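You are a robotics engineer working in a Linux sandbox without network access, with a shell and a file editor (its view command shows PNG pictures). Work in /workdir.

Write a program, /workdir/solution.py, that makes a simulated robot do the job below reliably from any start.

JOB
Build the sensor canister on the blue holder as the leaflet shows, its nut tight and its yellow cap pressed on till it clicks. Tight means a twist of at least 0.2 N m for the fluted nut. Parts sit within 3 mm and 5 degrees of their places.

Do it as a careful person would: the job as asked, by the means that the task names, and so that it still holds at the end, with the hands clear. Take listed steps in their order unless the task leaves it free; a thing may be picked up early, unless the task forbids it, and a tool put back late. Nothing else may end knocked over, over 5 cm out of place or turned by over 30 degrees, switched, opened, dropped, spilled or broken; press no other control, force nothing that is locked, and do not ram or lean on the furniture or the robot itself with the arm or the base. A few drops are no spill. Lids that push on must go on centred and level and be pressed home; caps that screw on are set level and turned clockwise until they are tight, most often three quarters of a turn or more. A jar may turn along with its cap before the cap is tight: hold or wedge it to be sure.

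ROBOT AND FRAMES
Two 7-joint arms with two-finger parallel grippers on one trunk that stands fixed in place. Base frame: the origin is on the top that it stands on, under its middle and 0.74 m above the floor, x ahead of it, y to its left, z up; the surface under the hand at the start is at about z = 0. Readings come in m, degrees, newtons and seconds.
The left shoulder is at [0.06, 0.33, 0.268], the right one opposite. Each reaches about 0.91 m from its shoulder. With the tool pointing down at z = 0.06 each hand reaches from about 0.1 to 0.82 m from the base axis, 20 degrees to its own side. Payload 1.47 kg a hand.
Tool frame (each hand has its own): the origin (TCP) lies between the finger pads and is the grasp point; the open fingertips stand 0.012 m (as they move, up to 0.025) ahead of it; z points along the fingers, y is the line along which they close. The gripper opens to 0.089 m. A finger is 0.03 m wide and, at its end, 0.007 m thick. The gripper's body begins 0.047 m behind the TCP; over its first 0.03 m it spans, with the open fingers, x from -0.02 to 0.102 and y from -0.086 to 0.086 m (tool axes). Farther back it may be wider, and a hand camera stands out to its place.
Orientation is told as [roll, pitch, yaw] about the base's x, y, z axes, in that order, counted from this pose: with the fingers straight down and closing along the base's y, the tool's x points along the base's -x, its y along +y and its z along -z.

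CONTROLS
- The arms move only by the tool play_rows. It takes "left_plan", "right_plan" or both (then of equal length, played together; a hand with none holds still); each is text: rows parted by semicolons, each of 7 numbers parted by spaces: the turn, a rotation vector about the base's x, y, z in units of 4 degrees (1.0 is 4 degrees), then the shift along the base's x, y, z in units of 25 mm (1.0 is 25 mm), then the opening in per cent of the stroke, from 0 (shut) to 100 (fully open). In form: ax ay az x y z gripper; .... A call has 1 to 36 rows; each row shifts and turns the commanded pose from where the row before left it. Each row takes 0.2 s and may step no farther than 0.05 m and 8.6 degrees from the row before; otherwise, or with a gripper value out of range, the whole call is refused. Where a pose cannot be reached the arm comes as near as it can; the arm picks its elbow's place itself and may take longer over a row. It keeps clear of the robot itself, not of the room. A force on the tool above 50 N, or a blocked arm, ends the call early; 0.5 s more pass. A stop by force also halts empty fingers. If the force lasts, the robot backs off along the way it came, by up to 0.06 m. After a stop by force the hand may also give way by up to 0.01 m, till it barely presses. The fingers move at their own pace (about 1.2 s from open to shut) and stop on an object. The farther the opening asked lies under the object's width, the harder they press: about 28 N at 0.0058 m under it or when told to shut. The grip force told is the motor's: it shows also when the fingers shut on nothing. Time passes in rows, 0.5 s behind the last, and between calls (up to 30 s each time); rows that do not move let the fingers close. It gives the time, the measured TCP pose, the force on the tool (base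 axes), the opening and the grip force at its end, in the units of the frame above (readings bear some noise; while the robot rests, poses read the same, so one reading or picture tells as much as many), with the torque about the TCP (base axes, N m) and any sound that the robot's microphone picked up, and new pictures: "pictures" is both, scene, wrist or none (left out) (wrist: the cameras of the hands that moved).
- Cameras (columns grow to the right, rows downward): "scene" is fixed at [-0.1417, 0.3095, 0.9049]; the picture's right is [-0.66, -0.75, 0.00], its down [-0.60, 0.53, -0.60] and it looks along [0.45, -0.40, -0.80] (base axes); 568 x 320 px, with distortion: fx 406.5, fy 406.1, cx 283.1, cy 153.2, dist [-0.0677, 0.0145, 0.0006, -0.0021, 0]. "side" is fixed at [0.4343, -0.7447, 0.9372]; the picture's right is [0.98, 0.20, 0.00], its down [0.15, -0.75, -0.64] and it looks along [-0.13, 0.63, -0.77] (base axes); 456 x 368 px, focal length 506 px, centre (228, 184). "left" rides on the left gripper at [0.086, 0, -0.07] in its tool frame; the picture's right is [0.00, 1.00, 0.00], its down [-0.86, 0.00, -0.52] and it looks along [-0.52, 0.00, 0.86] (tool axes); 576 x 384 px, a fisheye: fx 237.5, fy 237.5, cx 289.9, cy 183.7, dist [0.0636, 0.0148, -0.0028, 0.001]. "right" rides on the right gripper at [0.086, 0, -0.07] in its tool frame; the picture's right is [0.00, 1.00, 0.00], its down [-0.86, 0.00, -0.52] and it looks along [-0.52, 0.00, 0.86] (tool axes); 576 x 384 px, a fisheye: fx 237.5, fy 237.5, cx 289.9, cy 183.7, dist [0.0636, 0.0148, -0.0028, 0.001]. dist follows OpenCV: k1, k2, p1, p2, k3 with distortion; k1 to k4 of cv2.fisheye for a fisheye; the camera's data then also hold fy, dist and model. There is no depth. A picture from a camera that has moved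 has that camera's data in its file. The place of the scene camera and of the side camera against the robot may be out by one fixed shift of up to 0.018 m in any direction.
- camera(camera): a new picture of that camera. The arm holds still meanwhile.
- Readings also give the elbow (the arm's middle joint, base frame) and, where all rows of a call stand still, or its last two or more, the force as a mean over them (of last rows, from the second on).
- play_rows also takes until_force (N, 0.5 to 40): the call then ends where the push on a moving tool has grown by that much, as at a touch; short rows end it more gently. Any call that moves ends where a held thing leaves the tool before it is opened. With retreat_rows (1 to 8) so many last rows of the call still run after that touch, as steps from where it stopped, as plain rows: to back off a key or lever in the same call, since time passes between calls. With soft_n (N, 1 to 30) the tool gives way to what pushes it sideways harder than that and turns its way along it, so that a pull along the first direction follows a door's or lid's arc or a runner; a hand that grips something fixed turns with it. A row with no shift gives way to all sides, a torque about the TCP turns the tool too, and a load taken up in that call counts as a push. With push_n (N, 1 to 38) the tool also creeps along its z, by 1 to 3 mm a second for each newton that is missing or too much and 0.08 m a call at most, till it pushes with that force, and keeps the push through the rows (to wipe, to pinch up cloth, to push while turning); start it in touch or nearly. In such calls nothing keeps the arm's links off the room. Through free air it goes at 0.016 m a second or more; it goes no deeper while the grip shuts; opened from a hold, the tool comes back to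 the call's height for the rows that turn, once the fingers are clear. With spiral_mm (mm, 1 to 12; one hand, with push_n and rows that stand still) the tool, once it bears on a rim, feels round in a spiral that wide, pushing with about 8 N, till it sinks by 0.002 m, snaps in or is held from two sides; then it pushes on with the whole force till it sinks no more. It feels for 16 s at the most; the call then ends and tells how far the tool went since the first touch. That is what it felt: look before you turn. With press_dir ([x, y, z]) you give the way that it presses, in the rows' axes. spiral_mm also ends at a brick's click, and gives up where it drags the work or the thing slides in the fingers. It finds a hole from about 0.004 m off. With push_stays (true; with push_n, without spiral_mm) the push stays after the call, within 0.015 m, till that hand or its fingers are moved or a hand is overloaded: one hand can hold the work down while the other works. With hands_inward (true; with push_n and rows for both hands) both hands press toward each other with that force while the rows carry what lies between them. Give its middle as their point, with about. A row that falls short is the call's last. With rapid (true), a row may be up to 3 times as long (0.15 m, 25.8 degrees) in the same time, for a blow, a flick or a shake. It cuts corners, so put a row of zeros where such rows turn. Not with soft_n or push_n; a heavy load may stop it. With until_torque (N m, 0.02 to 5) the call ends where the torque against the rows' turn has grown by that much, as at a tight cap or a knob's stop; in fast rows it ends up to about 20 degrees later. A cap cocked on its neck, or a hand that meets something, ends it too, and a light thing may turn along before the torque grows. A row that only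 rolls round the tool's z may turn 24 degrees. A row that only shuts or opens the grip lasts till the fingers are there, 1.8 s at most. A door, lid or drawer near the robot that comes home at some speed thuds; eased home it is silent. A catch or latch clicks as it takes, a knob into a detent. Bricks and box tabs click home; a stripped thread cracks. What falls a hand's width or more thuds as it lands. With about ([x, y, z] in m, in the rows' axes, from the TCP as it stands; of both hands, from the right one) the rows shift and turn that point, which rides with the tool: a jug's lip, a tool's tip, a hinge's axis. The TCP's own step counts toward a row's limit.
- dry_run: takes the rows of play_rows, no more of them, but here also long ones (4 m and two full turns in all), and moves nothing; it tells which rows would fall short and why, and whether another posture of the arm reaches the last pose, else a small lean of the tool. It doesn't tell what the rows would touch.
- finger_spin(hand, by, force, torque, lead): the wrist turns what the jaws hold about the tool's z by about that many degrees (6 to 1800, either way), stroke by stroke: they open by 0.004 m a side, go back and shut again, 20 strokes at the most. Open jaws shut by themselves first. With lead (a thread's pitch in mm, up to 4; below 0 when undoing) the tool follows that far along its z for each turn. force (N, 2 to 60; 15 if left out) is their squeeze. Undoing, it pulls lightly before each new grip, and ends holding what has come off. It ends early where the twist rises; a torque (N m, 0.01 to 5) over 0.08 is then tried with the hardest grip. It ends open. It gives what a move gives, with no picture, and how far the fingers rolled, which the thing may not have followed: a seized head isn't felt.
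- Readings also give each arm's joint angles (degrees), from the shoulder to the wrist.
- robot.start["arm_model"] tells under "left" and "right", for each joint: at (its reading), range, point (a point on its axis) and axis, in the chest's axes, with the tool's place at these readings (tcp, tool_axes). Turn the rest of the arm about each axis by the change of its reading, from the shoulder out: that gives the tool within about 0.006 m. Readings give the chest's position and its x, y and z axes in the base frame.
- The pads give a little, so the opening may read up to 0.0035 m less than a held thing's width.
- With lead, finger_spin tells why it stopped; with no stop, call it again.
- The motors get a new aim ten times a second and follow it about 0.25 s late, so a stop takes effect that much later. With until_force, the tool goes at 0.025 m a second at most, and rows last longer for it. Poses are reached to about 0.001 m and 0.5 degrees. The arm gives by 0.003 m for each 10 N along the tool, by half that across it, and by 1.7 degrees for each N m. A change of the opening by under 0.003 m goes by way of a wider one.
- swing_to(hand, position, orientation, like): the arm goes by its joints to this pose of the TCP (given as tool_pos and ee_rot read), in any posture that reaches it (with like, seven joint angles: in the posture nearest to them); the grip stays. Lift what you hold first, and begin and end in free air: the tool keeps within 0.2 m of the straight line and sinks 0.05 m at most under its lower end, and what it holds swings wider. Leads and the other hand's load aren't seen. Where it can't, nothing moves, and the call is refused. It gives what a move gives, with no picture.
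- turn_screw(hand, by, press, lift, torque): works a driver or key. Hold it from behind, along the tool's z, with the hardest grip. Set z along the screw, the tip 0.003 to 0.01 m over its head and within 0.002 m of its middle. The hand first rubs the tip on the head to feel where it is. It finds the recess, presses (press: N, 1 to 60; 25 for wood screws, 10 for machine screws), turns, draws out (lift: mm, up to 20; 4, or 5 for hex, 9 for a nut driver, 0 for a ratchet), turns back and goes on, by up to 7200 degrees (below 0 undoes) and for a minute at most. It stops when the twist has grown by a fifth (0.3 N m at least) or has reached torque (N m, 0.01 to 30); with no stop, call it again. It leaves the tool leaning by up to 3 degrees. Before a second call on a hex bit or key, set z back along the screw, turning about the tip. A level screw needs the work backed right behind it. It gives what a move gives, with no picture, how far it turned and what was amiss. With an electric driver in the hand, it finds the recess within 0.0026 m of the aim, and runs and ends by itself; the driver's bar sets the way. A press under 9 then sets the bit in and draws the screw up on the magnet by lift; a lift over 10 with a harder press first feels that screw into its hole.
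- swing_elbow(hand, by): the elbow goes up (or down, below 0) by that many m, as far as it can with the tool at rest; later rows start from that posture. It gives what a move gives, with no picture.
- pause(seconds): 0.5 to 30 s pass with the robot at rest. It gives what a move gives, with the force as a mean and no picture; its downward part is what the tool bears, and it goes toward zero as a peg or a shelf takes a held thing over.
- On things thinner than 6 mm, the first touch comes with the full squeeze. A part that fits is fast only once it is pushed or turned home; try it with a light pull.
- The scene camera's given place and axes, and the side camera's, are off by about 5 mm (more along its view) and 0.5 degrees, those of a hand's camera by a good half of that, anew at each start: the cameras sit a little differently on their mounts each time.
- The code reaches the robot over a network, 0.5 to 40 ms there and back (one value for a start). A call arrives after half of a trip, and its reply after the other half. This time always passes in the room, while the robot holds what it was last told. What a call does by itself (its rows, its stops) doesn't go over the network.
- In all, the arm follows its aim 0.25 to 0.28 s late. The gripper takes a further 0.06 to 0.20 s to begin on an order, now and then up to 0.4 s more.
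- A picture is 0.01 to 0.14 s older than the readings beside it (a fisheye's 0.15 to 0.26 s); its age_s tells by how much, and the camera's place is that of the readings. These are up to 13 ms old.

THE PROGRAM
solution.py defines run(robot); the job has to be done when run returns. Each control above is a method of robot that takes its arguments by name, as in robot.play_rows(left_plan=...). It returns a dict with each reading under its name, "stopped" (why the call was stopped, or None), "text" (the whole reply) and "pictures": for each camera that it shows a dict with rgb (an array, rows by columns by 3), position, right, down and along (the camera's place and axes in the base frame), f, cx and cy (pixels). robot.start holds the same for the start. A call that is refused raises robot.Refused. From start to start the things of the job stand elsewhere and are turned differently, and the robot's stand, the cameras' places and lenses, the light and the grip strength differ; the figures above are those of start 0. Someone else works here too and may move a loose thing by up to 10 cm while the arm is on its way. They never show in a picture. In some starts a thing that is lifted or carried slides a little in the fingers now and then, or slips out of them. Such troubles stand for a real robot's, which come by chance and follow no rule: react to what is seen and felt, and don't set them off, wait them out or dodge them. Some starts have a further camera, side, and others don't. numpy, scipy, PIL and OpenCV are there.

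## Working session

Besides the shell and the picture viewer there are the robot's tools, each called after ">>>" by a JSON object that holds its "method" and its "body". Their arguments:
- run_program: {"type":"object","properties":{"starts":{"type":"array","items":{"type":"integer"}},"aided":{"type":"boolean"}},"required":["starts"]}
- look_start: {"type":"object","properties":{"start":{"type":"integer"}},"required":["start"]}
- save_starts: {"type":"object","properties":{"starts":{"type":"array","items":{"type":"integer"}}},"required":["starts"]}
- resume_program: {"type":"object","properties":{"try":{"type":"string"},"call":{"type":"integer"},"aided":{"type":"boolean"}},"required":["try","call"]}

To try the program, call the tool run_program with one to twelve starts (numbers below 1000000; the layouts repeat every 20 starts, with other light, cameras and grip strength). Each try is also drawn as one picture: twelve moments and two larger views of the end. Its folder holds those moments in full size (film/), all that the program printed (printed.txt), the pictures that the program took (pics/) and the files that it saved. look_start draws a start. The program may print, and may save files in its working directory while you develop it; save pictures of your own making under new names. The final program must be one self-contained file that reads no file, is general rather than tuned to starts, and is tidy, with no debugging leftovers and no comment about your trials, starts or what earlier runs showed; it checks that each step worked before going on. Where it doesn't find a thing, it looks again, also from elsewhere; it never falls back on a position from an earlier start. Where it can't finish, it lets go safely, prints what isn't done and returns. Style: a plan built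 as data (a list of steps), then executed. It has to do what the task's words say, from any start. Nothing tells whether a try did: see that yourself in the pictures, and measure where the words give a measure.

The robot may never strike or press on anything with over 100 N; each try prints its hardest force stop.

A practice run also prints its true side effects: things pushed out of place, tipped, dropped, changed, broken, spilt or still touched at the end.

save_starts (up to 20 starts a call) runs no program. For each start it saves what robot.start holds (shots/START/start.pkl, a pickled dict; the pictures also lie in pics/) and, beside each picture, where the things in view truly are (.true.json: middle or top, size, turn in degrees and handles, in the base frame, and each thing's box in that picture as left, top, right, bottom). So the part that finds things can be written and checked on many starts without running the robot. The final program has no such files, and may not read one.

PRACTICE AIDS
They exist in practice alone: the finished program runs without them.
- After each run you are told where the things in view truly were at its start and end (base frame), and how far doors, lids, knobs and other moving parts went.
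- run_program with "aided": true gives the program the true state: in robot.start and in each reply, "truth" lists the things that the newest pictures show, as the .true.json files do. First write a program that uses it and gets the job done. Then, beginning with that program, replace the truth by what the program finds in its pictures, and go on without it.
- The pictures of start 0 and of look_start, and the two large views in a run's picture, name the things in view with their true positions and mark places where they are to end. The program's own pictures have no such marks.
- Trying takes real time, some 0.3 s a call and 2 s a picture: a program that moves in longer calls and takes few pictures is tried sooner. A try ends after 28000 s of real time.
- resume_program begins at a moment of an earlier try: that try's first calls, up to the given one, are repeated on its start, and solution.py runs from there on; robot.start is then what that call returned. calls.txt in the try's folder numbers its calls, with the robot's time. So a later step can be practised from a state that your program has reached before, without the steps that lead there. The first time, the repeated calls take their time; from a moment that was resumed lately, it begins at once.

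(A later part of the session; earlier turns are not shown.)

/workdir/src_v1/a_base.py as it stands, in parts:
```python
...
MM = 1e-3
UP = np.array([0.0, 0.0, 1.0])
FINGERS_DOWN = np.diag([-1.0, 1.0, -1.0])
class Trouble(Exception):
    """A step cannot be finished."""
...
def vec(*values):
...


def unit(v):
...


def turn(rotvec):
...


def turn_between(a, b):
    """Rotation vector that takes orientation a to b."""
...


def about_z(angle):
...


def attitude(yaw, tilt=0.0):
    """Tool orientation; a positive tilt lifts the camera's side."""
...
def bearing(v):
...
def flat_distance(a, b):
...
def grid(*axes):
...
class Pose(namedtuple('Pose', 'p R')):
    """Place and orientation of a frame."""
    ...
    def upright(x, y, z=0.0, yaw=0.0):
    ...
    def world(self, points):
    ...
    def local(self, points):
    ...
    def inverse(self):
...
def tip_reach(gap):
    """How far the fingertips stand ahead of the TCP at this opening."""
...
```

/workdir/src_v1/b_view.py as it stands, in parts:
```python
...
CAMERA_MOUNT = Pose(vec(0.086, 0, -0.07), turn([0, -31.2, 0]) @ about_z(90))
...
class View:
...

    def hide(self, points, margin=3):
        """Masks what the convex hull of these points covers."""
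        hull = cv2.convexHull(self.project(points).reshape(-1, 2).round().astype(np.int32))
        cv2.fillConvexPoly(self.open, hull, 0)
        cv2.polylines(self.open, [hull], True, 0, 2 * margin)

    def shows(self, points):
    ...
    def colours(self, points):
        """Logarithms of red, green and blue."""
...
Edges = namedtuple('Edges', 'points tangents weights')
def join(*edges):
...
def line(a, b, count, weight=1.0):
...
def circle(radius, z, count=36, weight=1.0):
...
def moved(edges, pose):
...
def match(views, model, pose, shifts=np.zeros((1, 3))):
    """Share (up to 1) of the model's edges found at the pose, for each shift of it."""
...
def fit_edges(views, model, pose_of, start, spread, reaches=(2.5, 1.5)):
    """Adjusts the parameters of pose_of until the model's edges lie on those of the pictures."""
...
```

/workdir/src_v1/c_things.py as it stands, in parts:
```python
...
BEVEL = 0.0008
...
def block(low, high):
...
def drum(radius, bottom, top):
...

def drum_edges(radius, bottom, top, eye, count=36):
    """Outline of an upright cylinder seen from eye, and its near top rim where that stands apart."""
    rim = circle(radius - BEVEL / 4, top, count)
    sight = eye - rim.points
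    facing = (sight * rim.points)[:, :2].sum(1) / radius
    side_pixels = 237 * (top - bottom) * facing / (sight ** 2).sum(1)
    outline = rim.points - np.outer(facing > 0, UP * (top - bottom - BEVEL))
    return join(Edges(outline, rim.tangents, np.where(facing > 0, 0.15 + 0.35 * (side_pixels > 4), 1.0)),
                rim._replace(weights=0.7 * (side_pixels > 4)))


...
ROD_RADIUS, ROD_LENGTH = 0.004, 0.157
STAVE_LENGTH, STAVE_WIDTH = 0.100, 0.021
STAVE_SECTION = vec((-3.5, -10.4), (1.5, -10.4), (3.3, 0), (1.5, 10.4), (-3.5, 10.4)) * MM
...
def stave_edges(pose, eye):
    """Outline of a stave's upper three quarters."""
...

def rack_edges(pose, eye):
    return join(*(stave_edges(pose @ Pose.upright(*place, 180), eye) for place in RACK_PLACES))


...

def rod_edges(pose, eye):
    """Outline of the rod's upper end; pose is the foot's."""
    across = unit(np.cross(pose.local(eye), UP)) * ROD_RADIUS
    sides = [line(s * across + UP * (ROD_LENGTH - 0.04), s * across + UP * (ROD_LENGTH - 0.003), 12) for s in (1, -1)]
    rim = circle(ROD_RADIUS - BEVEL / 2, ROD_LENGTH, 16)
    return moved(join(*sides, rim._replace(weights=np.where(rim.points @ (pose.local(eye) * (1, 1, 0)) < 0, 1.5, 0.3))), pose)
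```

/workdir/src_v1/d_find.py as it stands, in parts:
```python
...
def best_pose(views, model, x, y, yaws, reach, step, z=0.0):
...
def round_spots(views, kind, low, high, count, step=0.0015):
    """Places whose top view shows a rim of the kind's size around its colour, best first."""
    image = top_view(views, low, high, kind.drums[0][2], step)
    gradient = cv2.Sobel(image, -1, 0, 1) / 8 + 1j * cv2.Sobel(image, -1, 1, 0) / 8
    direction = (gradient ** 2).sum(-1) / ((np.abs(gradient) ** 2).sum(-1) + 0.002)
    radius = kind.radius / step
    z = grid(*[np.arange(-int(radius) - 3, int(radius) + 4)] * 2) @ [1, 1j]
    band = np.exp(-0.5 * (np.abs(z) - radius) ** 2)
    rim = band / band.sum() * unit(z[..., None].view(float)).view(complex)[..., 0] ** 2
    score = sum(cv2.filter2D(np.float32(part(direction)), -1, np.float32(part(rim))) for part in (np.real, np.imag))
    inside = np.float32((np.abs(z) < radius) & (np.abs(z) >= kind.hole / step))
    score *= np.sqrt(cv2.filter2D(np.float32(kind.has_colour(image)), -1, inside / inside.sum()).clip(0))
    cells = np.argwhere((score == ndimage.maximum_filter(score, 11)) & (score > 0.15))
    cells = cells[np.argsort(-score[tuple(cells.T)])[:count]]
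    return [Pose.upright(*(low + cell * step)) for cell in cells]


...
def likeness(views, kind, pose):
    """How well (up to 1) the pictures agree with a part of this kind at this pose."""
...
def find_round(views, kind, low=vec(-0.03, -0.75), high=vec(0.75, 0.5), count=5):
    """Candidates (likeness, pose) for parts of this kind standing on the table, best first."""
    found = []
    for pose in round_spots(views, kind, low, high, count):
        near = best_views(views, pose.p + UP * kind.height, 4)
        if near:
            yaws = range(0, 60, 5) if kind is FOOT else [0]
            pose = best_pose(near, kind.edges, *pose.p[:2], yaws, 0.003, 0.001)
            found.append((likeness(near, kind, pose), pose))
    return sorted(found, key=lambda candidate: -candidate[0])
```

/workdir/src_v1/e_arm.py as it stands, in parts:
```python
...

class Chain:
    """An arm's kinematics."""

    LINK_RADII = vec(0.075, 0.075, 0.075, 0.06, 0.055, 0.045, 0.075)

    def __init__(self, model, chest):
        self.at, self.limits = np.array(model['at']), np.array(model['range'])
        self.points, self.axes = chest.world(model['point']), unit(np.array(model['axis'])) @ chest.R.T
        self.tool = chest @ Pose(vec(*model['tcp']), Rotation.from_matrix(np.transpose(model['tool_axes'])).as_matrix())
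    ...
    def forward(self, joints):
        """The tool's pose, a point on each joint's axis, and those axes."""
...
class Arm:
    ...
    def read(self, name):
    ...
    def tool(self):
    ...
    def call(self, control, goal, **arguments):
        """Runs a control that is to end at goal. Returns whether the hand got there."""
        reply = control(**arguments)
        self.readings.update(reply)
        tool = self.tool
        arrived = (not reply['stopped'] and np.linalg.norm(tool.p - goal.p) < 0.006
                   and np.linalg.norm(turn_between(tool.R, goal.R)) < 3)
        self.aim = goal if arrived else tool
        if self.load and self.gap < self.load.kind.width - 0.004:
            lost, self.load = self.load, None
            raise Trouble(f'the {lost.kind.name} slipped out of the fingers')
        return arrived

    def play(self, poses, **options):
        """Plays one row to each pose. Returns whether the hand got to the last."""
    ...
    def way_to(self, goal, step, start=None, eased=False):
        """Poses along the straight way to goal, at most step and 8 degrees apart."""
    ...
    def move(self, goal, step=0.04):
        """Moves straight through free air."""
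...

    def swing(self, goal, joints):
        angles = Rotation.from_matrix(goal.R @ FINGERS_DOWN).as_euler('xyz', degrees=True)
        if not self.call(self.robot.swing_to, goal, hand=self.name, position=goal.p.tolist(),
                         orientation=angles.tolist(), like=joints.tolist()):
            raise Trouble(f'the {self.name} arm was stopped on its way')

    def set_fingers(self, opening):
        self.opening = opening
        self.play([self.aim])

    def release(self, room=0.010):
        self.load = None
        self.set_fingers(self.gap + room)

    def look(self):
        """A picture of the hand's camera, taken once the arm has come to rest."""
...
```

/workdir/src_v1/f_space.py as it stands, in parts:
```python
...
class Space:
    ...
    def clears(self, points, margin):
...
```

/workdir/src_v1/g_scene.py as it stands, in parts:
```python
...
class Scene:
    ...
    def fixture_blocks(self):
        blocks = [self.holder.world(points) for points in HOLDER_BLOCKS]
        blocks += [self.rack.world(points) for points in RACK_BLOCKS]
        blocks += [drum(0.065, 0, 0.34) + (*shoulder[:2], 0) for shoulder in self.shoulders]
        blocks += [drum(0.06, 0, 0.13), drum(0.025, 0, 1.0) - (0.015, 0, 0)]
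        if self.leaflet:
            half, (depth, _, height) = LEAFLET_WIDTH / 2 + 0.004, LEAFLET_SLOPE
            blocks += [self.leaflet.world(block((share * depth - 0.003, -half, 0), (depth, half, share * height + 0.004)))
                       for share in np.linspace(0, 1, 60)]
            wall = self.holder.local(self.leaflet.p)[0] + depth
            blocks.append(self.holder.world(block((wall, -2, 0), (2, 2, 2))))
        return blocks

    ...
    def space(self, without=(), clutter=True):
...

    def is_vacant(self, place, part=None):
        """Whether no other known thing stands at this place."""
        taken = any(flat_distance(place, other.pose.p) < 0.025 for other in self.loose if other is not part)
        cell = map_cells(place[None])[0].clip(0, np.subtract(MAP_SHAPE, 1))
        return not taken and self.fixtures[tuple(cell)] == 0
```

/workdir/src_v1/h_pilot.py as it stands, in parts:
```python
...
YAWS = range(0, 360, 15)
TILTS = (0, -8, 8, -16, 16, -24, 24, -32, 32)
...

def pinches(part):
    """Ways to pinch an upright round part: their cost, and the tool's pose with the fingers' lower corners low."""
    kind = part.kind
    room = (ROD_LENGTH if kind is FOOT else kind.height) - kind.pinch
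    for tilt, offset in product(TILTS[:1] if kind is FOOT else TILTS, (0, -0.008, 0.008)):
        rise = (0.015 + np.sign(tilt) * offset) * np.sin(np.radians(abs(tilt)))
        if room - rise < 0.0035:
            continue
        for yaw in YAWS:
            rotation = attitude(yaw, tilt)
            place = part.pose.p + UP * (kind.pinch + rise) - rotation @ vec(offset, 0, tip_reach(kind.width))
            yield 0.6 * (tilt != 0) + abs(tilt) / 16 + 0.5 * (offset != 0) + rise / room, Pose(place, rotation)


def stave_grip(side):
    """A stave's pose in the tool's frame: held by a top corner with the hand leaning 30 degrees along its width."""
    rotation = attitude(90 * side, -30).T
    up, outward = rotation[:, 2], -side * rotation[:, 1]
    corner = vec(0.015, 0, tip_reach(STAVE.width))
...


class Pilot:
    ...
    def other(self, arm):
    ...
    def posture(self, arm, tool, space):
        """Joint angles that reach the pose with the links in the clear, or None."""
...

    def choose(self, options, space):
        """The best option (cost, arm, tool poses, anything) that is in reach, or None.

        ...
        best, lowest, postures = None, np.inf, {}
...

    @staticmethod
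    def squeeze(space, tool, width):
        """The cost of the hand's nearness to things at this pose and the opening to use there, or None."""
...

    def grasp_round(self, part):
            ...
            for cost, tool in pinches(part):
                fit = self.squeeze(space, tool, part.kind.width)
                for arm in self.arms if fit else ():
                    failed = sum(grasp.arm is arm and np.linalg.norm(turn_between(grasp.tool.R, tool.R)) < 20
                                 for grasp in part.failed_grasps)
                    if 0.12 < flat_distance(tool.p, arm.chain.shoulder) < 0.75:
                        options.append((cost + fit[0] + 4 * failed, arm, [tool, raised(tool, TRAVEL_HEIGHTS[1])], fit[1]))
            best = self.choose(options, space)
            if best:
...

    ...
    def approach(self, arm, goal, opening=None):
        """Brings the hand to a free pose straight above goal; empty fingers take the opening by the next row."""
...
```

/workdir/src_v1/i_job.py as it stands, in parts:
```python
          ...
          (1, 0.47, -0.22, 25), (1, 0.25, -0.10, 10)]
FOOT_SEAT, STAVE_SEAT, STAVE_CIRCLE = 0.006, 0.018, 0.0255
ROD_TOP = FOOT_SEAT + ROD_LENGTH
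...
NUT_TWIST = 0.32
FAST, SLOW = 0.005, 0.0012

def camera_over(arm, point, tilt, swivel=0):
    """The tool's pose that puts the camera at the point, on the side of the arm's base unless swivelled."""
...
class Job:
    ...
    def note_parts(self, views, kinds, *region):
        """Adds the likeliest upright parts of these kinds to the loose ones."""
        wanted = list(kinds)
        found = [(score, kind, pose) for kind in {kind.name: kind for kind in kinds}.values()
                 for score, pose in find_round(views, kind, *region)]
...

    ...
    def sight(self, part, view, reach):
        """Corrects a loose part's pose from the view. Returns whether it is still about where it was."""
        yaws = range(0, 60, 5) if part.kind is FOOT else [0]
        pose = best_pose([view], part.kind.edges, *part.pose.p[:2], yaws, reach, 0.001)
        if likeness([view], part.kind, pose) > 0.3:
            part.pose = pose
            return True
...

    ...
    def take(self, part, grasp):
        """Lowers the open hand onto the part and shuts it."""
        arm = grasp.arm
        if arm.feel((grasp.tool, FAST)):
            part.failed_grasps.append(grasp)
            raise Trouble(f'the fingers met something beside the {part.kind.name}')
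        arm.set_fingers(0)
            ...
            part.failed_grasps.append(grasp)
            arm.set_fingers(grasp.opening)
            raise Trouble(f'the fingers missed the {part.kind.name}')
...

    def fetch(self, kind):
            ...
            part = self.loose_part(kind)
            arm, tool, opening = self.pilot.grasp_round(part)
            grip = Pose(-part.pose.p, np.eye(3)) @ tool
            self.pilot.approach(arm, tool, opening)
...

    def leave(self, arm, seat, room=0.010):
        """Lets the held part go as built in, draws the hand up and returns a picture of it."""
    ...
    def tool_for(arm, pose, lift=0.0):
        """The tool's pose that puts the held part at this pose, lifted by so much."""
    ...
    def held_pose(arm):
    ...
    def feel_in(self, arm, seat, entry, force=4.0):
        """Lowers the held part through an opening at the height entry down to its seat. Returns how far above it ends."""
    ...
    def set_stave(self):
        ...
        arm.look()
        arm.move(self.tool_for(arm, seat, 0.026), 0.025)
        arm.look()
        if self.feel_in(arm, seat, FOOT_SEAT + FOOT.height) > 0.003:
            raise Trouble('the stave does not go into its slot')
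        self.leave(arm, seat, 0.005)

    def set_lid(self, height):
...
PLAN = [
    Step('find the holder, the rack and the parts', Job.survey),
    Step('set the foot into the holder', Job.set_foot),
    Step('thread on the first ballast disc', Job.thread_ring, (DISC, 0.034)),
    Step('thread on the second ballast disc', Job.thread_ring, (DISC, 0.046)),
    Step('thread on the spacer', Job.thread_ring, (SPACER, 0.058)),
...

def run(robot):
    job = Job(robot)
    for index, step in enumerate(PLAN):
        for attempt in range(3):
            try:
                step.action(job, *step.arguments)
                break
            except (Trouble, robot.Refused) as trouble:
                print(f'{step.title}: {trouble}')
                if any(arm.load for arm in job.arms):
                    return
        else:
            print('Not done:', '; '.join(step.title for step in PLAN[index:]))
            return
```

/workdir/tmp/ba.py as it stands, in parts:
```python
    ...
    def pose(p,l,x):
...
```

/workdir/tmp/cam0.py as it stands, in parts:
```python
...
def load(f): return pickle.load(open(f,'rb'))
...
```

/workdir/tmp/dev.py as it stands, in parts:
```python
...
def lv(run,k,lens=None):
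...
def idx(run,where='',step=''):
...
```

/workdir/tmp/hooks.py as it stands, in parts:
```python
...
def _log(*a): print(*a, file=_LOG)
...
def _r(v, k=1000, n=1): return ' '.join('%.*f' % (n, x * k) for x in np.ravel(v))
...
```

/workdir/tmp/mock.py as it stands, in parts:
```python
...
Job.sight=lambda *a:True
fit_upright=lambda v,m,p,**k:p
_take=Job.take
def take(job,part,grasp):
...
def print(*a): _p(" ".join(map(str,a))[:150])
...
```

View /workdir/tmp/v.png

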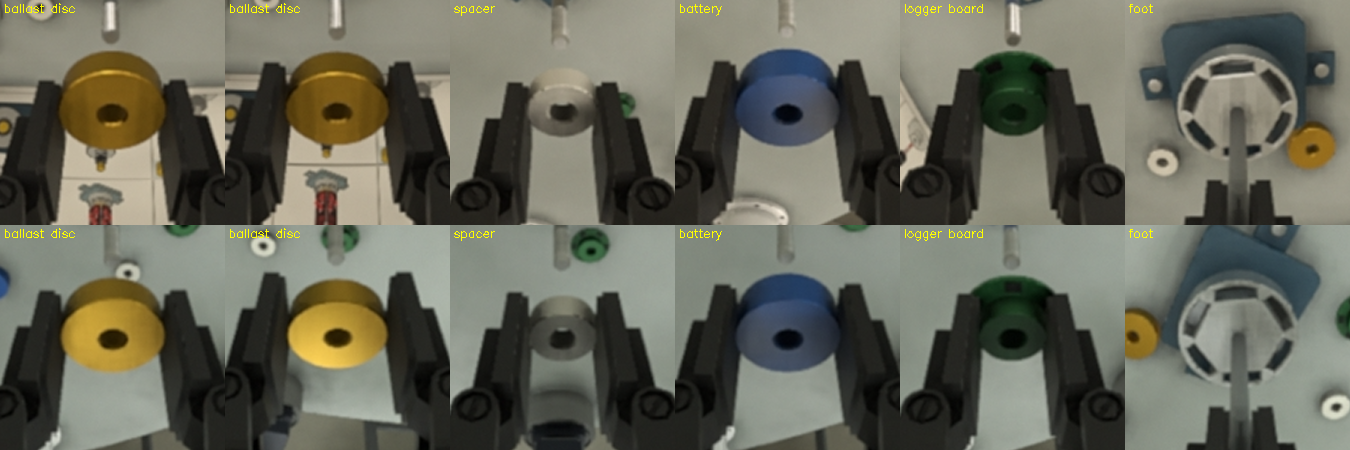

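```bash
cd /workdir && python - <<'E'
import re
p='src/c_things.py'; s=open(p).read()
a=s.index('def drum_edges'); b=s.index('def rack_edges')
new='''def drum_edges(radius, bottom, top, eye):
    """Edges of a cylinder along z as seen from eye: its outline, and the near rim where that stands apart."""
    rim = circle(radius - BEVEL / 4, 0, 36 if radius > 0.005 else 12)
    sight = eye - rim.points - UP * (bottom + top) / 2
    side_pixels = 237 * (top - bottom) * (sight * rim.points)[:, :2].sum(1) / radius / (sight ** 2).sum(1)
    near, apart, edges = side_pixels > 0, side_pixels > 4, []
    for z, inward in ((bottom, 1), (top, -1)):
        if (z - eye[2]) * inward > 0:
            edges.append(Edges(rim.points + UP * z, rim.tangents, np.where(near, 0.7 * apart, 1.0)))
        else:
            edges.append(Edges(rim.points + UP * (z + inward * BEVEL), rim.tangents, near * (0.15 + 0.35 * apart)))
    if side_pixels.max() > 8:
        opening = np.degrees(np.arccos(radius / np.hypot(*eye[:2])))
        for angle in bearing(eye) + vec(-opening, opening):
            foot = about_z(angle) @ vec(radius, 0, 0)
            edges.append(line(foot + UP * (bottom + 0.002), foot + UP * (top - 0.002), 2 + int((top - bottom) / 0.006)))
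    return join(*edges)


def in_sight(edges, eye, drums):
    """Those edges that none of the drums hides from eye."""
    rays = edges.points[:, None] + unit(eye - edges.points)[:, None] * np.geomspace(0.0015, 0.06, 14)[:, None]
    radial, z, seen = np.hypot(rays[..., 0], rays[..., 1]), rays[..., 2], edges.weights > 0
    for radius, bottom, top in drums:
        seen &= ~((radial < radius - BEVEL) & (z > bottom + BEVEL / 2) & (z < top - BEVEL / 2)).any(1)
    return Edges(*(field[seen] for field in edges))


class Coloured:
    """The test for a part's colour: its tint (warm, green) and its range of brightness against the table's."""

    def has_colour(self, c):
        warm, green = c[..., 0] - c[..., 2], c[..., 1] - (c[..., 0] + c[..., 2]) / 2
        slack = 0.13 + 0.35 * np.hypot(*self.tint)
        low, high = self.brightness
        return ((np.hypot(warm - self.tint[0], 1.6 * (green - self.tint[1])) < slack)
                & (low < c.mean(-1)) & (c.mean(-1) < high))


class Round(Coloured, namedtuple('Round', 'name drums tint brightness width pinch')):
    """A round part: its drums (radius, bottom, top) from below, its colour,
    and its width at the height where the fingertips pinch it."""

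    @property
    def radius(self):
        return self.drums[0][0]

    @property
    def height(self):
        return self.drums[-1][2]

    def marks(self, eye):
        """Edges on the end that faces eye."""
        return circle(BORE, self.height * (eye[2] > 0), 16, float(self is not CAP or eye[2] < 0))

    def edges(self, pose, eye):
        eye = pose.local(eye)
        edges = join(self.marks(eye), *(drum_edges(*size, eye) for size in self.drums))
        return moved(in_sight(edges, eye, self.drums), pose)

    def blocks(self):
        return [drum(*size) for size in self.drums]

    def face(self):
        """Points at which the part shows its colour."""
        radius, _, top = self.drums[-1]
        return circle((radius + BORE) / 2, top, 16).points


class Foot(Round):
    """The foot: a drum with six slots, the first on its x axis, and the rod."""

    def marks(self, eye):
        arc = circle(0.030, FOOT_TOP, 60)
        slot = join(line([0.0214, -0.009, FOOT_TOP], [0.0214, 0.009, FOOT_TOP], 5),
                    Edges(*(field[[-3, -1, 1, 3]] for field in arc)),
                    *(line([0.0235, y, FOOT_TOP], [0.026, y, FOOT_TOP], 2) for y in (-0.0118, 0.0118)))
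        return join(*(moved(slot, Pose.upright(0, 0, 0, yaw)) for yaw in range(0, 360, 60)))

    def blocks(self):
        return [drum(0.0175, 0, 0.008), drum(*self.drums[0])] + [
            drum(ROD_RADIUS, z, min(z + 0.02, ROD_LENGTH)) for z in np.arange(FOOT_TOP, ROD_LENGTH, 0.02)]

    def face(self):
        return circle(0.013, FOOT_TOP, 16).points


class Stave(Coloured, namedtuple('Stave', 'name height tint brightness width')):
    """A stave: its origin is at its lower end and its pads face its x."""

    def edges(self, pose, eye, sunk=0.0):
        """Its outline and the creases at its ends, but for so much of its lower end."""
        eye, corners = pose.local(eye), np.c_[STAVE_SECTION, np.zeros(len(STAVE_SECTION))]
        following, edges = np.roll(corners, -1, 0), []
        facing = np.cross(eye - corners, following - corners)[:, 2] > 0
        ends = [(self.height, eye[2] > self.height)] + [(0, eye[2] < 0)] * (not sunk)
        for a, b, seen, seen_before in zip(corners, following, facing, np.roll(facing, 1)):
            count = 2 + int(np.linalg.norm(b - a) / 0.007)
            edges += [line(0.8 * a + 0.2 * b + UP * z, 0.2 * a + 0.8 * b + UP * z, count, 0.3 if seen == end_seen else 1)
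                      for z, end_seen in ends if seen or end_seen]
            if seen != seen_before:
                edges.append(line(a + UP * (sunk + 0.005), a + UP * (self.height - 0.005), 10))
        return moved(join(*edges), pose)

    def blocks(self):
        half = vec(self.width, STAVE_WIDTH, 0) / 2
        return [block(UP * z - half, UP * (z + 0.02) + half) for z in np.arange(5) * 0.02]

    def face(self):
        return grid([0.0], [-0.008, 0.008], np.linspace(0.03, 0.095, 8)).reshape(-1, 3)


BORE, FOOT_TOP, ROD_RADIUS, ROD_LENGTH = 0.0045, 0.028, 0.004, 0.157
FOOT = Foot('foot', [(0.033, 0.008, FOOT_TOP), (ROD_RADIUS, FOOT_TOP, ROD_LENGTH)], (0, 0), (-0.5, 1.0), 0.008, 0.105)
DISC = Round('ballast disc', [(0.018, 0, 0.012)], (1.15, 0.33), (-1.2, 0.5), 0.036, 0.002)
SPACER = Round('spacer', [(0.012, 0, 0.010)], (0.05, 0), (-0.15, 1.0), 0.024, 0.002)
BATTERY = Round('battery', [(0.018, 0, 0.014)], (-0.8, -0.07), (-1.2, 0.3), 0.036, 0.002)
BOARD = Round('logger board', [(0.019, 0, 0.003), (0.012, 0.003, 0.012)], (-0.1, 0.37), (-1.3, 0), 0.024, 0.0045)
LID = Round('lid', [(0.033, 0, 0.010), (0.014, 0.010, 0.023)], (0, 0), (-0.5, 1.0), 0.028, 0.0125)
NUT = Round('nut', [(0.0128, 0, 0.016)], (0, 0), (-1.8, -0.3), 0.0256, 0.003)
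CAP = Round('cap', [(0.009, 0, 0.016)], (0.85, 0.28), (-0.6, 0.5), 0.018, 0.004)
STAVE = Stave('stave', 0.1, (1.0, -0.4), (-1.8, 0.2), 0.007)

STAVE_WIDTH = 0.021
STAVE_SECTION = vec((-3.5, -10.4), (1.5, -10.4), (3.3, 0), (1.5, 10.4), (-3.5, 10.4)) * MM
RACK_PLACES = grid([-0.03, 0.03], [-0.055, 0, 0.055], [0.004]).reshape(-1, 3)
RACK_BLOCKS = [block((-0.049, -0.081, 0), (0.049, 0.081, 0.018)), block((-0.013, -0.104, 0), (0.013, 0.104, 0.008))]
HOLDER_BLOCKS = [block((-0.040, -0.045, 0), (0.040, 0.045, 0.014)), block((-0.012, -0.067, 0), (0.012, 0.067, 0.008))]
LEAFLET_WIDTH, LEAFLET_SLOPE = 0.42, vec(0.1855, 0, 0.265)


'''
s=s[:a]+new+s[b:]
s=s.replace("stave_edges(pose @ Pose.upright(*place, 180), eye)","STAVE.edges(pose @ Pose.upright(*place, 180), eye, 0.02)")
s=s[:s.index('\n\ndef rod_edges')]
open(p,'w').write(s)
p='src/d_find.py'; s=open(p).read()
s=s.replace("(np.abs(z) >= kind.hole / step)","(np.abs(z) >= BORE / step)").replace("pose.p + UP * kind.height, 4)","pose.p + UP * kind.drums[0][2], 4)")
open(p,'w').write(s)
E
sed -i 's/STAVE_LENGTH/STAVE.height/g' src/h_pilot.py src/i_job.py; sed -i 's/FOOT_SEAT + FOOT.height/FOOT_SEAT + FOOT_TOP/' src/i_job.py
cat > tmp/t1.py <<'E'
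exec(open('/workdir/tmp/dev.py').read())
import collections
R=collections.defaultdict(list)
def fit_held(views, kind, pose, tool, spread):
    def pose_of(x):
        return Pose(pose.p + tool.R @ x[:3] * MM, turn(tool.R @ x[3:]) @ pose.R)
    return fit_edges(views, kind.edges, pose_of, np.zeros(6), spread, (3,1.5,1.5)),pose_of
for n in (0,1,2,3,5,9,13,18):
  run=f'015_start{n}'
  for k in idx(run,'bring_over_rod')+idx(run,'set_stave'):
    v=lv(run,k)
    if not v.kind: continue
    x,po=fit_held([v],v.kind,v.held,v.tool,vec(3,1,3,1,3,1))
    R[v.kind.name].append(np.r_[x,match([v],v.kind.edges,v.held),match([v],v.kind.edges,po(x))])
for k,x in R.items():
    x=np.array(x); print(k,len(x),'mean',x.mean(0),'std',x.std(0))
print(np.array(R['stave']))
for n in (0,3):
  run=f'015_start{n}'
  for k in idx(run,'set_stave')[:3]:
    v=lv(run,k); st=v.held or min(v.loose,key=lambda p:flat_distance(p.pose.p,v.tool.p)).pose
    c=v.colours(st.world(STAVE.face())); print(np.median(c[:,0]-c[:,2]).round(2),np.median(c[:,1]-(c[:,0]+c[:,2])/2).round(2),np.median(c.mean(1)).round(2),STAVE.has_colour(c).mean())
E
python tmp/t1.py
```

```text
ballast disc 13 mean [-0.29 -0.03 -0.03 -0.01 -0.44 -0.    0.73  0.76] std [0.91 0.16 1.03 0.37 1.1  0.01 0.07 0.05]
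spacer 5 mean [ 0.63 -0.03 -0.7  -0.1   0.39  0.01  0.55  0.59] std [1.03 0.31 1.1  0.47 2.16 0.03 0.05 0.04]
battery 4 mean [-0.47  0.04  0.11  0.32 -0.45 -0.    0.75  0.79] std [0.55 0.06 0.56 0.42 0.84 0.   0.04 0.03]
logger board 4 mean [ 0.92  0.04 -0.89 -0.03 -0.32 -0.    0.63  0.67] std [1.99 0.11 1.7  0.39 1.63 0.   0.07 0.03]
stave 4 mean [-0.97 -0.   -0.05 -0.14 -2.13  0.11  0.69  0.71] std [0.31 0.64 0.7  0.5  1.21 0.36 0.07 0.07]
[[-1.38 -0.73  0.93  0.5  -3.88 -0.1   0.75  0.78]
 [-0.51 -0.51 -1.04  0.2  -1.06 -0.37  0.64  0.66]
 [-1.05  0.41 -0.2  -0.49 -2.63  0.46  0.77  0.77]
 [-0.94  0.83  0.1  -0.74 -0.96  0.45  0.61  0.62]]
0.89 -0.36 -1.11 1.0
0.96 -0.38 -1.11 1.0
0.95 -0.36 -1.06 1.0
1.04 -0.4 -1.07 1.0
0.9 -0.36 -0.96 0.9375
```

```bash
cd /workdir && python - <<'E'
def sub(p,*pairs):
    s=open(p).read()
    for a,b in pairs:
        assert s.count(a)==1,(p,a,s.count(a)); s=s.replace(a,b)
    open(p,'w').write(s)
open('tmp/sub.py','w').write('''def sub(p,*pairs):
    p='/workdir/src/'+p; s=open(p).read()
    for a,b in pairs:
        assert s.count(a)==1,(p,a,s.count(a)); s=s.replace(a,b)
    open(p,'w').write(s)
def between(p,a,b,new):
    p='/workdir/src/'+p; s=open(p).read(); i=s.index(a); j=s.index(b,i) if b else len(s)
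    open(p,'w').write(s[:i]+new+s[j:])
''')
exec(open('tmp/sub.py').read())
between('e_arm.py','    def swing(','    def set_fingers','''    def swing(self, goal, joints):
        """Goes by the joints to goal, or, where that is refused, the same way in rows."""
        angles = Rotation.from_matrix(goal.R @ FINGERS_DOWN).as_euler('xyz', degrees=True)
        try:
            arrived = self.call(self.robot.swing_to, goal, hand=self.name, position=goal.p.tolist(),
                                orientation=angles.tolist(), like=joints.tolist())
        except self.robot.Refused:
            postures, poses = np.linspace(self.joints, joints, int(np.abs(joints - self.joints).max() / 6) + 2), []
            for pose in [self.chain.forward(posture)[0] for posture in postures[1:-1]] + [goal]:
                poses += self.way_to(pose, 0.04, poses[-1] if poses else None)
            arrived = self.play(poses)
        if not arrived:
            raise Trouble(f'the {self.name} arm was stopped on its way')

''')
sub('e_arm.py',("""            lost, self.load = self.load, None
            raise Trouble(f'the {lost.kind.name} slipped out of the fingers')
""","""            lost, self.load = self.load, None
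            lost.pose = tool @ lost.grip
            raise Slip(self, lost)
"""),("""class Chain:""","""class Slip(Trouble):
    \"\"\"A part has left the fingers; its pose is where it would be had it stayed.\"\"\"

    def __init__(self, arm, part):
        super().__init__(f'the {part.kind.name} slipped out of the fingers')
        self.arm, self.part = arm, part


class Chain:"""))
sub('b_view.py',('''    def hide(self, points, margin=3):''','''    def without(self, blocks):
        """The same view with these convex blocks masked."""
        twin = copy(self)
        twin.open = self.open.copy()
        for points in blocks:
            twin.hide(points, 2)
        return twin

    def hide(self, points, margin=3):'''))
between('h_pilot.py','def pinches','def stave_grip','''def pinches(part):
    """Ways to pinch an upright round part: their cost, and the tool's pose with the fingers' lower corners low."""
    kind = part.kind
    room = kind.height - kind.pinch
    for tilt, offset in product(TILTS, (0,) if kind is FOOT else (0, -0.008, 0.008)):
        rise = (0.015 + np.sign(tilt) * offset) * np.sin(np.radians(abs(tilt)))
        if room - rise < 0.0035:
            continue
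        depth = 0.015 * (kind is FOOT and tilt != 0)
        for yaw in YAWS:
            rotation = attitude(yaw, tilt)
            place = part.pose.p + UP * (kind.pinch + rise + depth) - rotation @ vec(offset, 0, tip_reach(kind.width) - depth)
            yield 0.6 * (tilt != 0) + abs(tilt) / 16 + 0.5 * (offset != 0) + rise / room, Pose(place, rotation)


''')
between('h_pilot.py','    def choose(','    @staticmethod\n    def squeeze','''    def strain(self, arm, joints):
        """The cost of a stretched or folded elbow and of a hand that is near an arm's column."""
        tool, points, _ = arm.chain.forward(joints)
        hand = np.vstack([points[[4, 6]], tool.world([[0, 0, -0.1], [0, 0, 0], [0.09, 0, -0.085]])])
        nearness = max((vec(0.22, 0.22, 0.22, 0.19, 0.18)
                        - np.hypot(flat_distance(hand, each.chain.shoulder), (hand[:, 2] - 0.3).clip(0))).max()
                       for each in self.arms)
        return max(0, abs(joints[3] - 125) - 40) / 40 + max(0, nearness) / 0.012

    def choose(self, options, space):
        """The best option (cost, arm, tool poses, anything) that is in reach, or None.

        To the cost come a change of arms, long swings and strained postures."""
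        best, lowest, postures = None, np.inf, {}
        for option in sorted(options, key=lambda option: option[0]):
            cost, arm, tools = option[:3]
            cost, before = cost + 0.5 * (arm is not self.active), arm.joints
            for tool in tools:
                key = arm.name, tool.p.tobytes(), tool.R.tobytes()
                if cost < lowest - 0.1 and key not in postures:
                    postures[key] = self.posture(arm, tool, space)
                joints = postures.get(key)
                if joints is None:
                    break
                cost, before = cost + self.strain(arm, joints) + np.abs(joints - before).max() / 500, joints
            else:
                if cost < lowest:
                    best, lowest = option, cost
        return best

''')
sub('h_pilot.py',("""                fit = self.squeeze(space, tool, part.kind.width)
                for arm in self.arms if fit else ():
                    failed = sum(grasp.arm is arm and np.linalg.norm(turn_between(grasp.tool.R, tool.R)) < 20
                                 for grasp in part.failed_grasps)
""","""                fit = self.squeeze(space, tool, part.kind.width)
                sight = np.linspace(part.pose.p + UP * 0.02, (tool @ CAMERA_MOUNT).p + UP * 0.03, 30)
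                cost += 0.8 * (not space.clears(sight, 0.008))
                for arm in self.arms if fit else ():
                    failed = sum(grasp.arm is arm and np.linalg.norm(turn_between(grasp.tool.R, tool.R)) < 25
                                 for grasp in part.failed_grasps)
"""))
sub('g_scene.py',("""    def is_vacant(""","""    def screened(self, view, part=None):
        \"\"\"The view without the tall things that may hide a part on the table.\"\"\"
        blocks = [points for other in self.loose + self.built if other is not part and other.kind.height > 0.05
                  for points in other.blocks()]
        if self.leaflet:
            corners = grid([0.0], np.linspace(-0.5, 0.5, 5) * LEAFLET_WIDTH, [0.0])[0] + np.outer(np.linspace(0, 1, 4), LEAFLET_SLOPE)
            blocks += [self.leaflet.world(corners[i:i + 2, j:j + 2]) for i in range(4) for j in range(3)]
        return view.without(blocks)

    def is_vacant("""),("drum(0.06, 0, 0.13), drum(0.025","drum(0.08, 0, 0.06), drum(0.06, 0, 0.13), drum(0.025"))
sub('i_job.py',("STAVE_CIRCLE = 0.006, 0.018, 0.0255","STAVE_CIRCLE = 0.006, 0.018, 0.0261"),
("        wanted = list(kinds)\n","        wanted, views = list(kinds), [self.scene.screened(view) for view in views]\n"),
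("""        yaws = range(0, 60, 5) if part.kind is FOOT else [0]
        pose = best_pose([view], part.kind.edges, *part.pose.p[:2], yaws, reach, 0.001)
        if likeness([view], part.kind, pose) > 0.3:
""","""        open_view = self.scene.screened(view, part)
        if open_view.shows(part.pose.world(part.kind.face())).mean() < 0.6:
            return True
        yaws = range(0, 60, 5) if part.kind is FOOT else [0]
        pose = best_pose([open_view], part.kind.edges, *part.pose.p[:2], yaws, reach, 0.001)
        if likeness([open_view], part.kind, pose) > 0.3:
"""),
("""            part.failed_grasps.append(grasp)
            raise Trouble(f'the fingers met""","""            raise Trouble(f'the fingers met"""),
("""            part.failed_grasps.append(grasp)
            arm.set_fingers(grasp.opening)""","""            arm.set_fingers(grasp.opening)"""),
("""            arm, tool, opening = self.pilot.grasp_round(part)
""","""            arm, tool, opening = grasp = self.pilot.grasp_round(part)
            part.failed_grasps.append(grasp)
"""),
("""        arm = grasp.arm
        self.pilot.approach(arm, grasp.tool, grasp.opening)
""","""        arm = grasp.arm
        stave.failed_grasps.append(grasp)
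        self.pilot.approach(arm, grasp.tool, grasp.opening)
"""),
("""        arm.move(self.tool_for(arm, seat, 0.026), 0.025)
        arm.look()
        if self.feel_in(arm, seat, FOOT_SEAT + FOOT_TOP) > 0.003:
            raise Trouble('the stave does not go into its slot')
        self.leave(arm, seat, 0.005)
""","""        for nudge in NUDGES:
            aim = seat @ Pose.upright(*nudge)
            arm.move(self.tool_for(arm, aim, 0.026), 0.025)
            view = arm.look()
            held, pivot = self.held_pose(arm), self.held_pose(arm).world(UP * 0.09)

            def pose_of(x):
                lean = turn(held.R[:, 1] * x[1])
                return Pose(pivot + lean @ (held.p - pivot) + held.R[:, 0] * x[0] * MM + UP * x[2] * MM, lean @ held.R)
            fitted = pose_of(fit_edges([view], STAVE.edges, pose_of, np.zeros(3), vec(1, 1, 3), (3, 1.5)))
            arm.load.grip = view.tool.inverse() @ fitted
            arm.move(self.tool_for(arm, aim, 0.022))
            if self.feel_in(arm, aim, FOOT_SEAT + FOOT_TOP, 7) < 0.005:
                return self.leave(arm, seat, 0.005)
        raise Trouble('the stave does not go into its slot')
"""),
("FAST, SLOW =","NUDGES = vec((0, 0), (1, 0), (0, 1.2), (0, -1.2), (-1, 0)) * MM\nFAST, SLOW ="))
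between('i_job.py','def run(robot)',None,'''def run(robot):
    job = Job(robot)
    for index, step in enumerate(PLAN):
        for attempt in range(4):
            try:
                step.action(job, *step.arguments)
                break
            except (Trouble, robot.Refused) as trouble:
                print(f'{step.title}: {trouble}')
                if any(arm.load for arm in job.arms):
                    return
                if isinstance(trouble, Slip):
                    try:
                        arm = trouble.arm
                        arm.set_fingers(0.08)
                        arm.look()
                        for swivel in (50, -50):
                            job.pilot.approach(arm, camera_over(arm, vec(*trouble.part.pose.p[:2], 0.33), 0, swivel))
                            arm.look()
                    except Trouble as again:
                        print(again)
                if 'found' in str(trouble):
                    break
''')
E
cat >> tmp/hooks.py <<'E'
_slip0 = Slip.__init__
def _slip(self, arm, part): _slip0(self, arm, part); _log('   SLIP', part.kind.name, 'at', _r(part.pose.p))
Slip.__init__ = _slip
E
./build.sh dev; python - <<'E'
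s=open('/workdir/tmp/mock.py').read()
s=s.replace("fit_upright=lambda v,m,p,**k:p","fit_upright=lambda v,m,p,**k:p\nfit_edges=lambda v,m,p,x,*a,**k:x")
open('/workdir/tmp/mock.py','w').write(s)
E
(python tmp/mock.py 0 1 2 3 4 5 6 7 8 9 > tmp/m1.txt 2>&1 & python tmp/mock.py 10 11 12 13 14 15 16 17 18 19 > tmp/m2.txt 2>&1; wait); cat tmp/m1.txt tmp/m2.txt
```

```text
1569 solution.py
0 sim 435 cpu 18.1 Lfoo Ldis Ldis Lspa-8' Lbat Lboa Lsta Lsta ~r Rsta ~l Rsta Rsta Rsta ~l Llid Lnut Lcap-16
1 sim 425 cpu 39.1 ~r Rfoo Rdis Rdis Rspa Rbat Rboa Rsta Rsta Rsta Rsta Rsta Rsta Rlid-16 Rnut-32 ~l Lcap
2 sim 455 cpu 26.3 Lfoo Ldis ~r Rdis Rspa ~l Lbat ~r Lboa Lsta ~r Rsta ~l Rsta Rsta Rsta Rsta Rlid-24 Rnut-24 Rcap
3 sim 435 cpu 30.4 Lfoo Ldis ~r Rdis Rspa' ~l Lbat ~r Lboa Lsta Lsta ~r Rsta ~l Rsta Rsta Rsta Rlid-16 ~l Lnut-24 Lcap-16
4 sim 420 cpu 22.2 Lfoo ~r Rdis Rdis Rspa Rbat Rboa Rsta Rsta Rsta Rsta Rsta Rsta Rlid-8' Rnut Rcap-8
5 sim 475 cpu 29.4 ~r Lfoo-24 Ldis ~r Ldis+8 Lspa ~r Rbat Rboa Rsta Rsta Rsta Rsta Rsta Rsta Rlid Rnut' Rcap-8'
6 sim 462 cpu 22.1 Lfoo-24 Ldis Ldis Lspa Lbat Lboa Lsta Lsta Lsta Lsta Lsta ~r Rsta Rlid Rnut Rcap'
7 sim 455 cpu 21.6 Lfoo Ldis ~r Rdis Rspa Rbat Rboa' Rsta Rsta Rsta Rsta Rsta Rsta Rlid Rnut Rcap
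8 sim 451 cpu 20.2 Lfoo ~r Rdis Rdis Rspa Rbat Rboa Rsta Rsta Rsta Rsta Rsta Rsta Rlid Rnut ~l Lcap
9 sim 431 cpu 23.1 Lfoo Ldis-8' Ldis Lspa Lbat Lboa Lsta ~r Rsta ~l Rsta Rsta Rsta Rsta Rlid-24 ~l Lnut ~r Rcap
10 sim 455 cpu 33.0 Lfoo Ldis ~r Rdis ~l Lspa-16 Lbat ~r Rboa Rsta Rsta Rsta Rsta Rsta Rsta Rlid Rnut Rcap-24
11 sim 434 cpu 29.7 Lfoo Ldis Ldis-16 ~r Rspa Rbat Rboa Rsta Rsta Rsta Rsta Rsta Rsta Rlid Rnut Rcap
12 sim 490 cpu 27.4 Lfoo ~r Rdis ~l Ldis ~r Lspa ~r Rbat ~l Lboa ~r Rsta Rsta Rsta Rsta Rsta Rsta Rlid Rnut Rcap
13 sim 470 cpu 50.9 Lfoo Ldis ~r Rdis-16 Rspa+16! Rbat Rboa Rsta Rsta Rsta Rsta Rsta Rsta ~l Llid-8 ~r Rnut-24 ~l Rcap-32
14 sim 472 cpu 36.7 ~r Rfoo-8 Rdis Rdis Rspa Rbat Rboa Rsta Rsta Rsta Rsta Rsta Rsta ~l Llid' ~r Rnut-24 ~l ~l Lcap-16
15 sim 458 cpu 33.8 Lfoo ~r Rdis-16 Rdis Rspa Rbat Rboa Rsta Rsta Rsta Rsta Rsta Rsta ~l Llid-16 Lnut-16 ~r Rcap ~l
16 sim 434 cpu 21.3 ~r Rfoo Rdis Rdis Rspa Rbat-8 Rboa Rsta Rsta Rsta Rsta Rsta Rsta ~l Llid ~r ~r Rnut-8 ~l Rcap
17 sim 431 cpu 25.0 Lfoo-24 ~r Rdis Rdis Rspa Rbat Rboa Rsta Rsta Rsta Rsta Rsta Rsta ~l Llid Lnut ~r Rcap ~l
18 sim 469 cpu 17.0 ~r Rfoo ~l ~l Rdis ~l ~l Ldis-24 Lspa ~r Lbat Lboa ~r Rsta Rsta Rsta Rsta Rsta Rsta Rlid ~l Lnut Lcap-8
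19 sim 470 cpu 19.2 Lfoo Ldis ~r Rdis ~l Lspa Lbat Lboa Lsta Lsta Lsta Lsta ~r Rsta Rsta Rlid Rnut-24 Rcap
```

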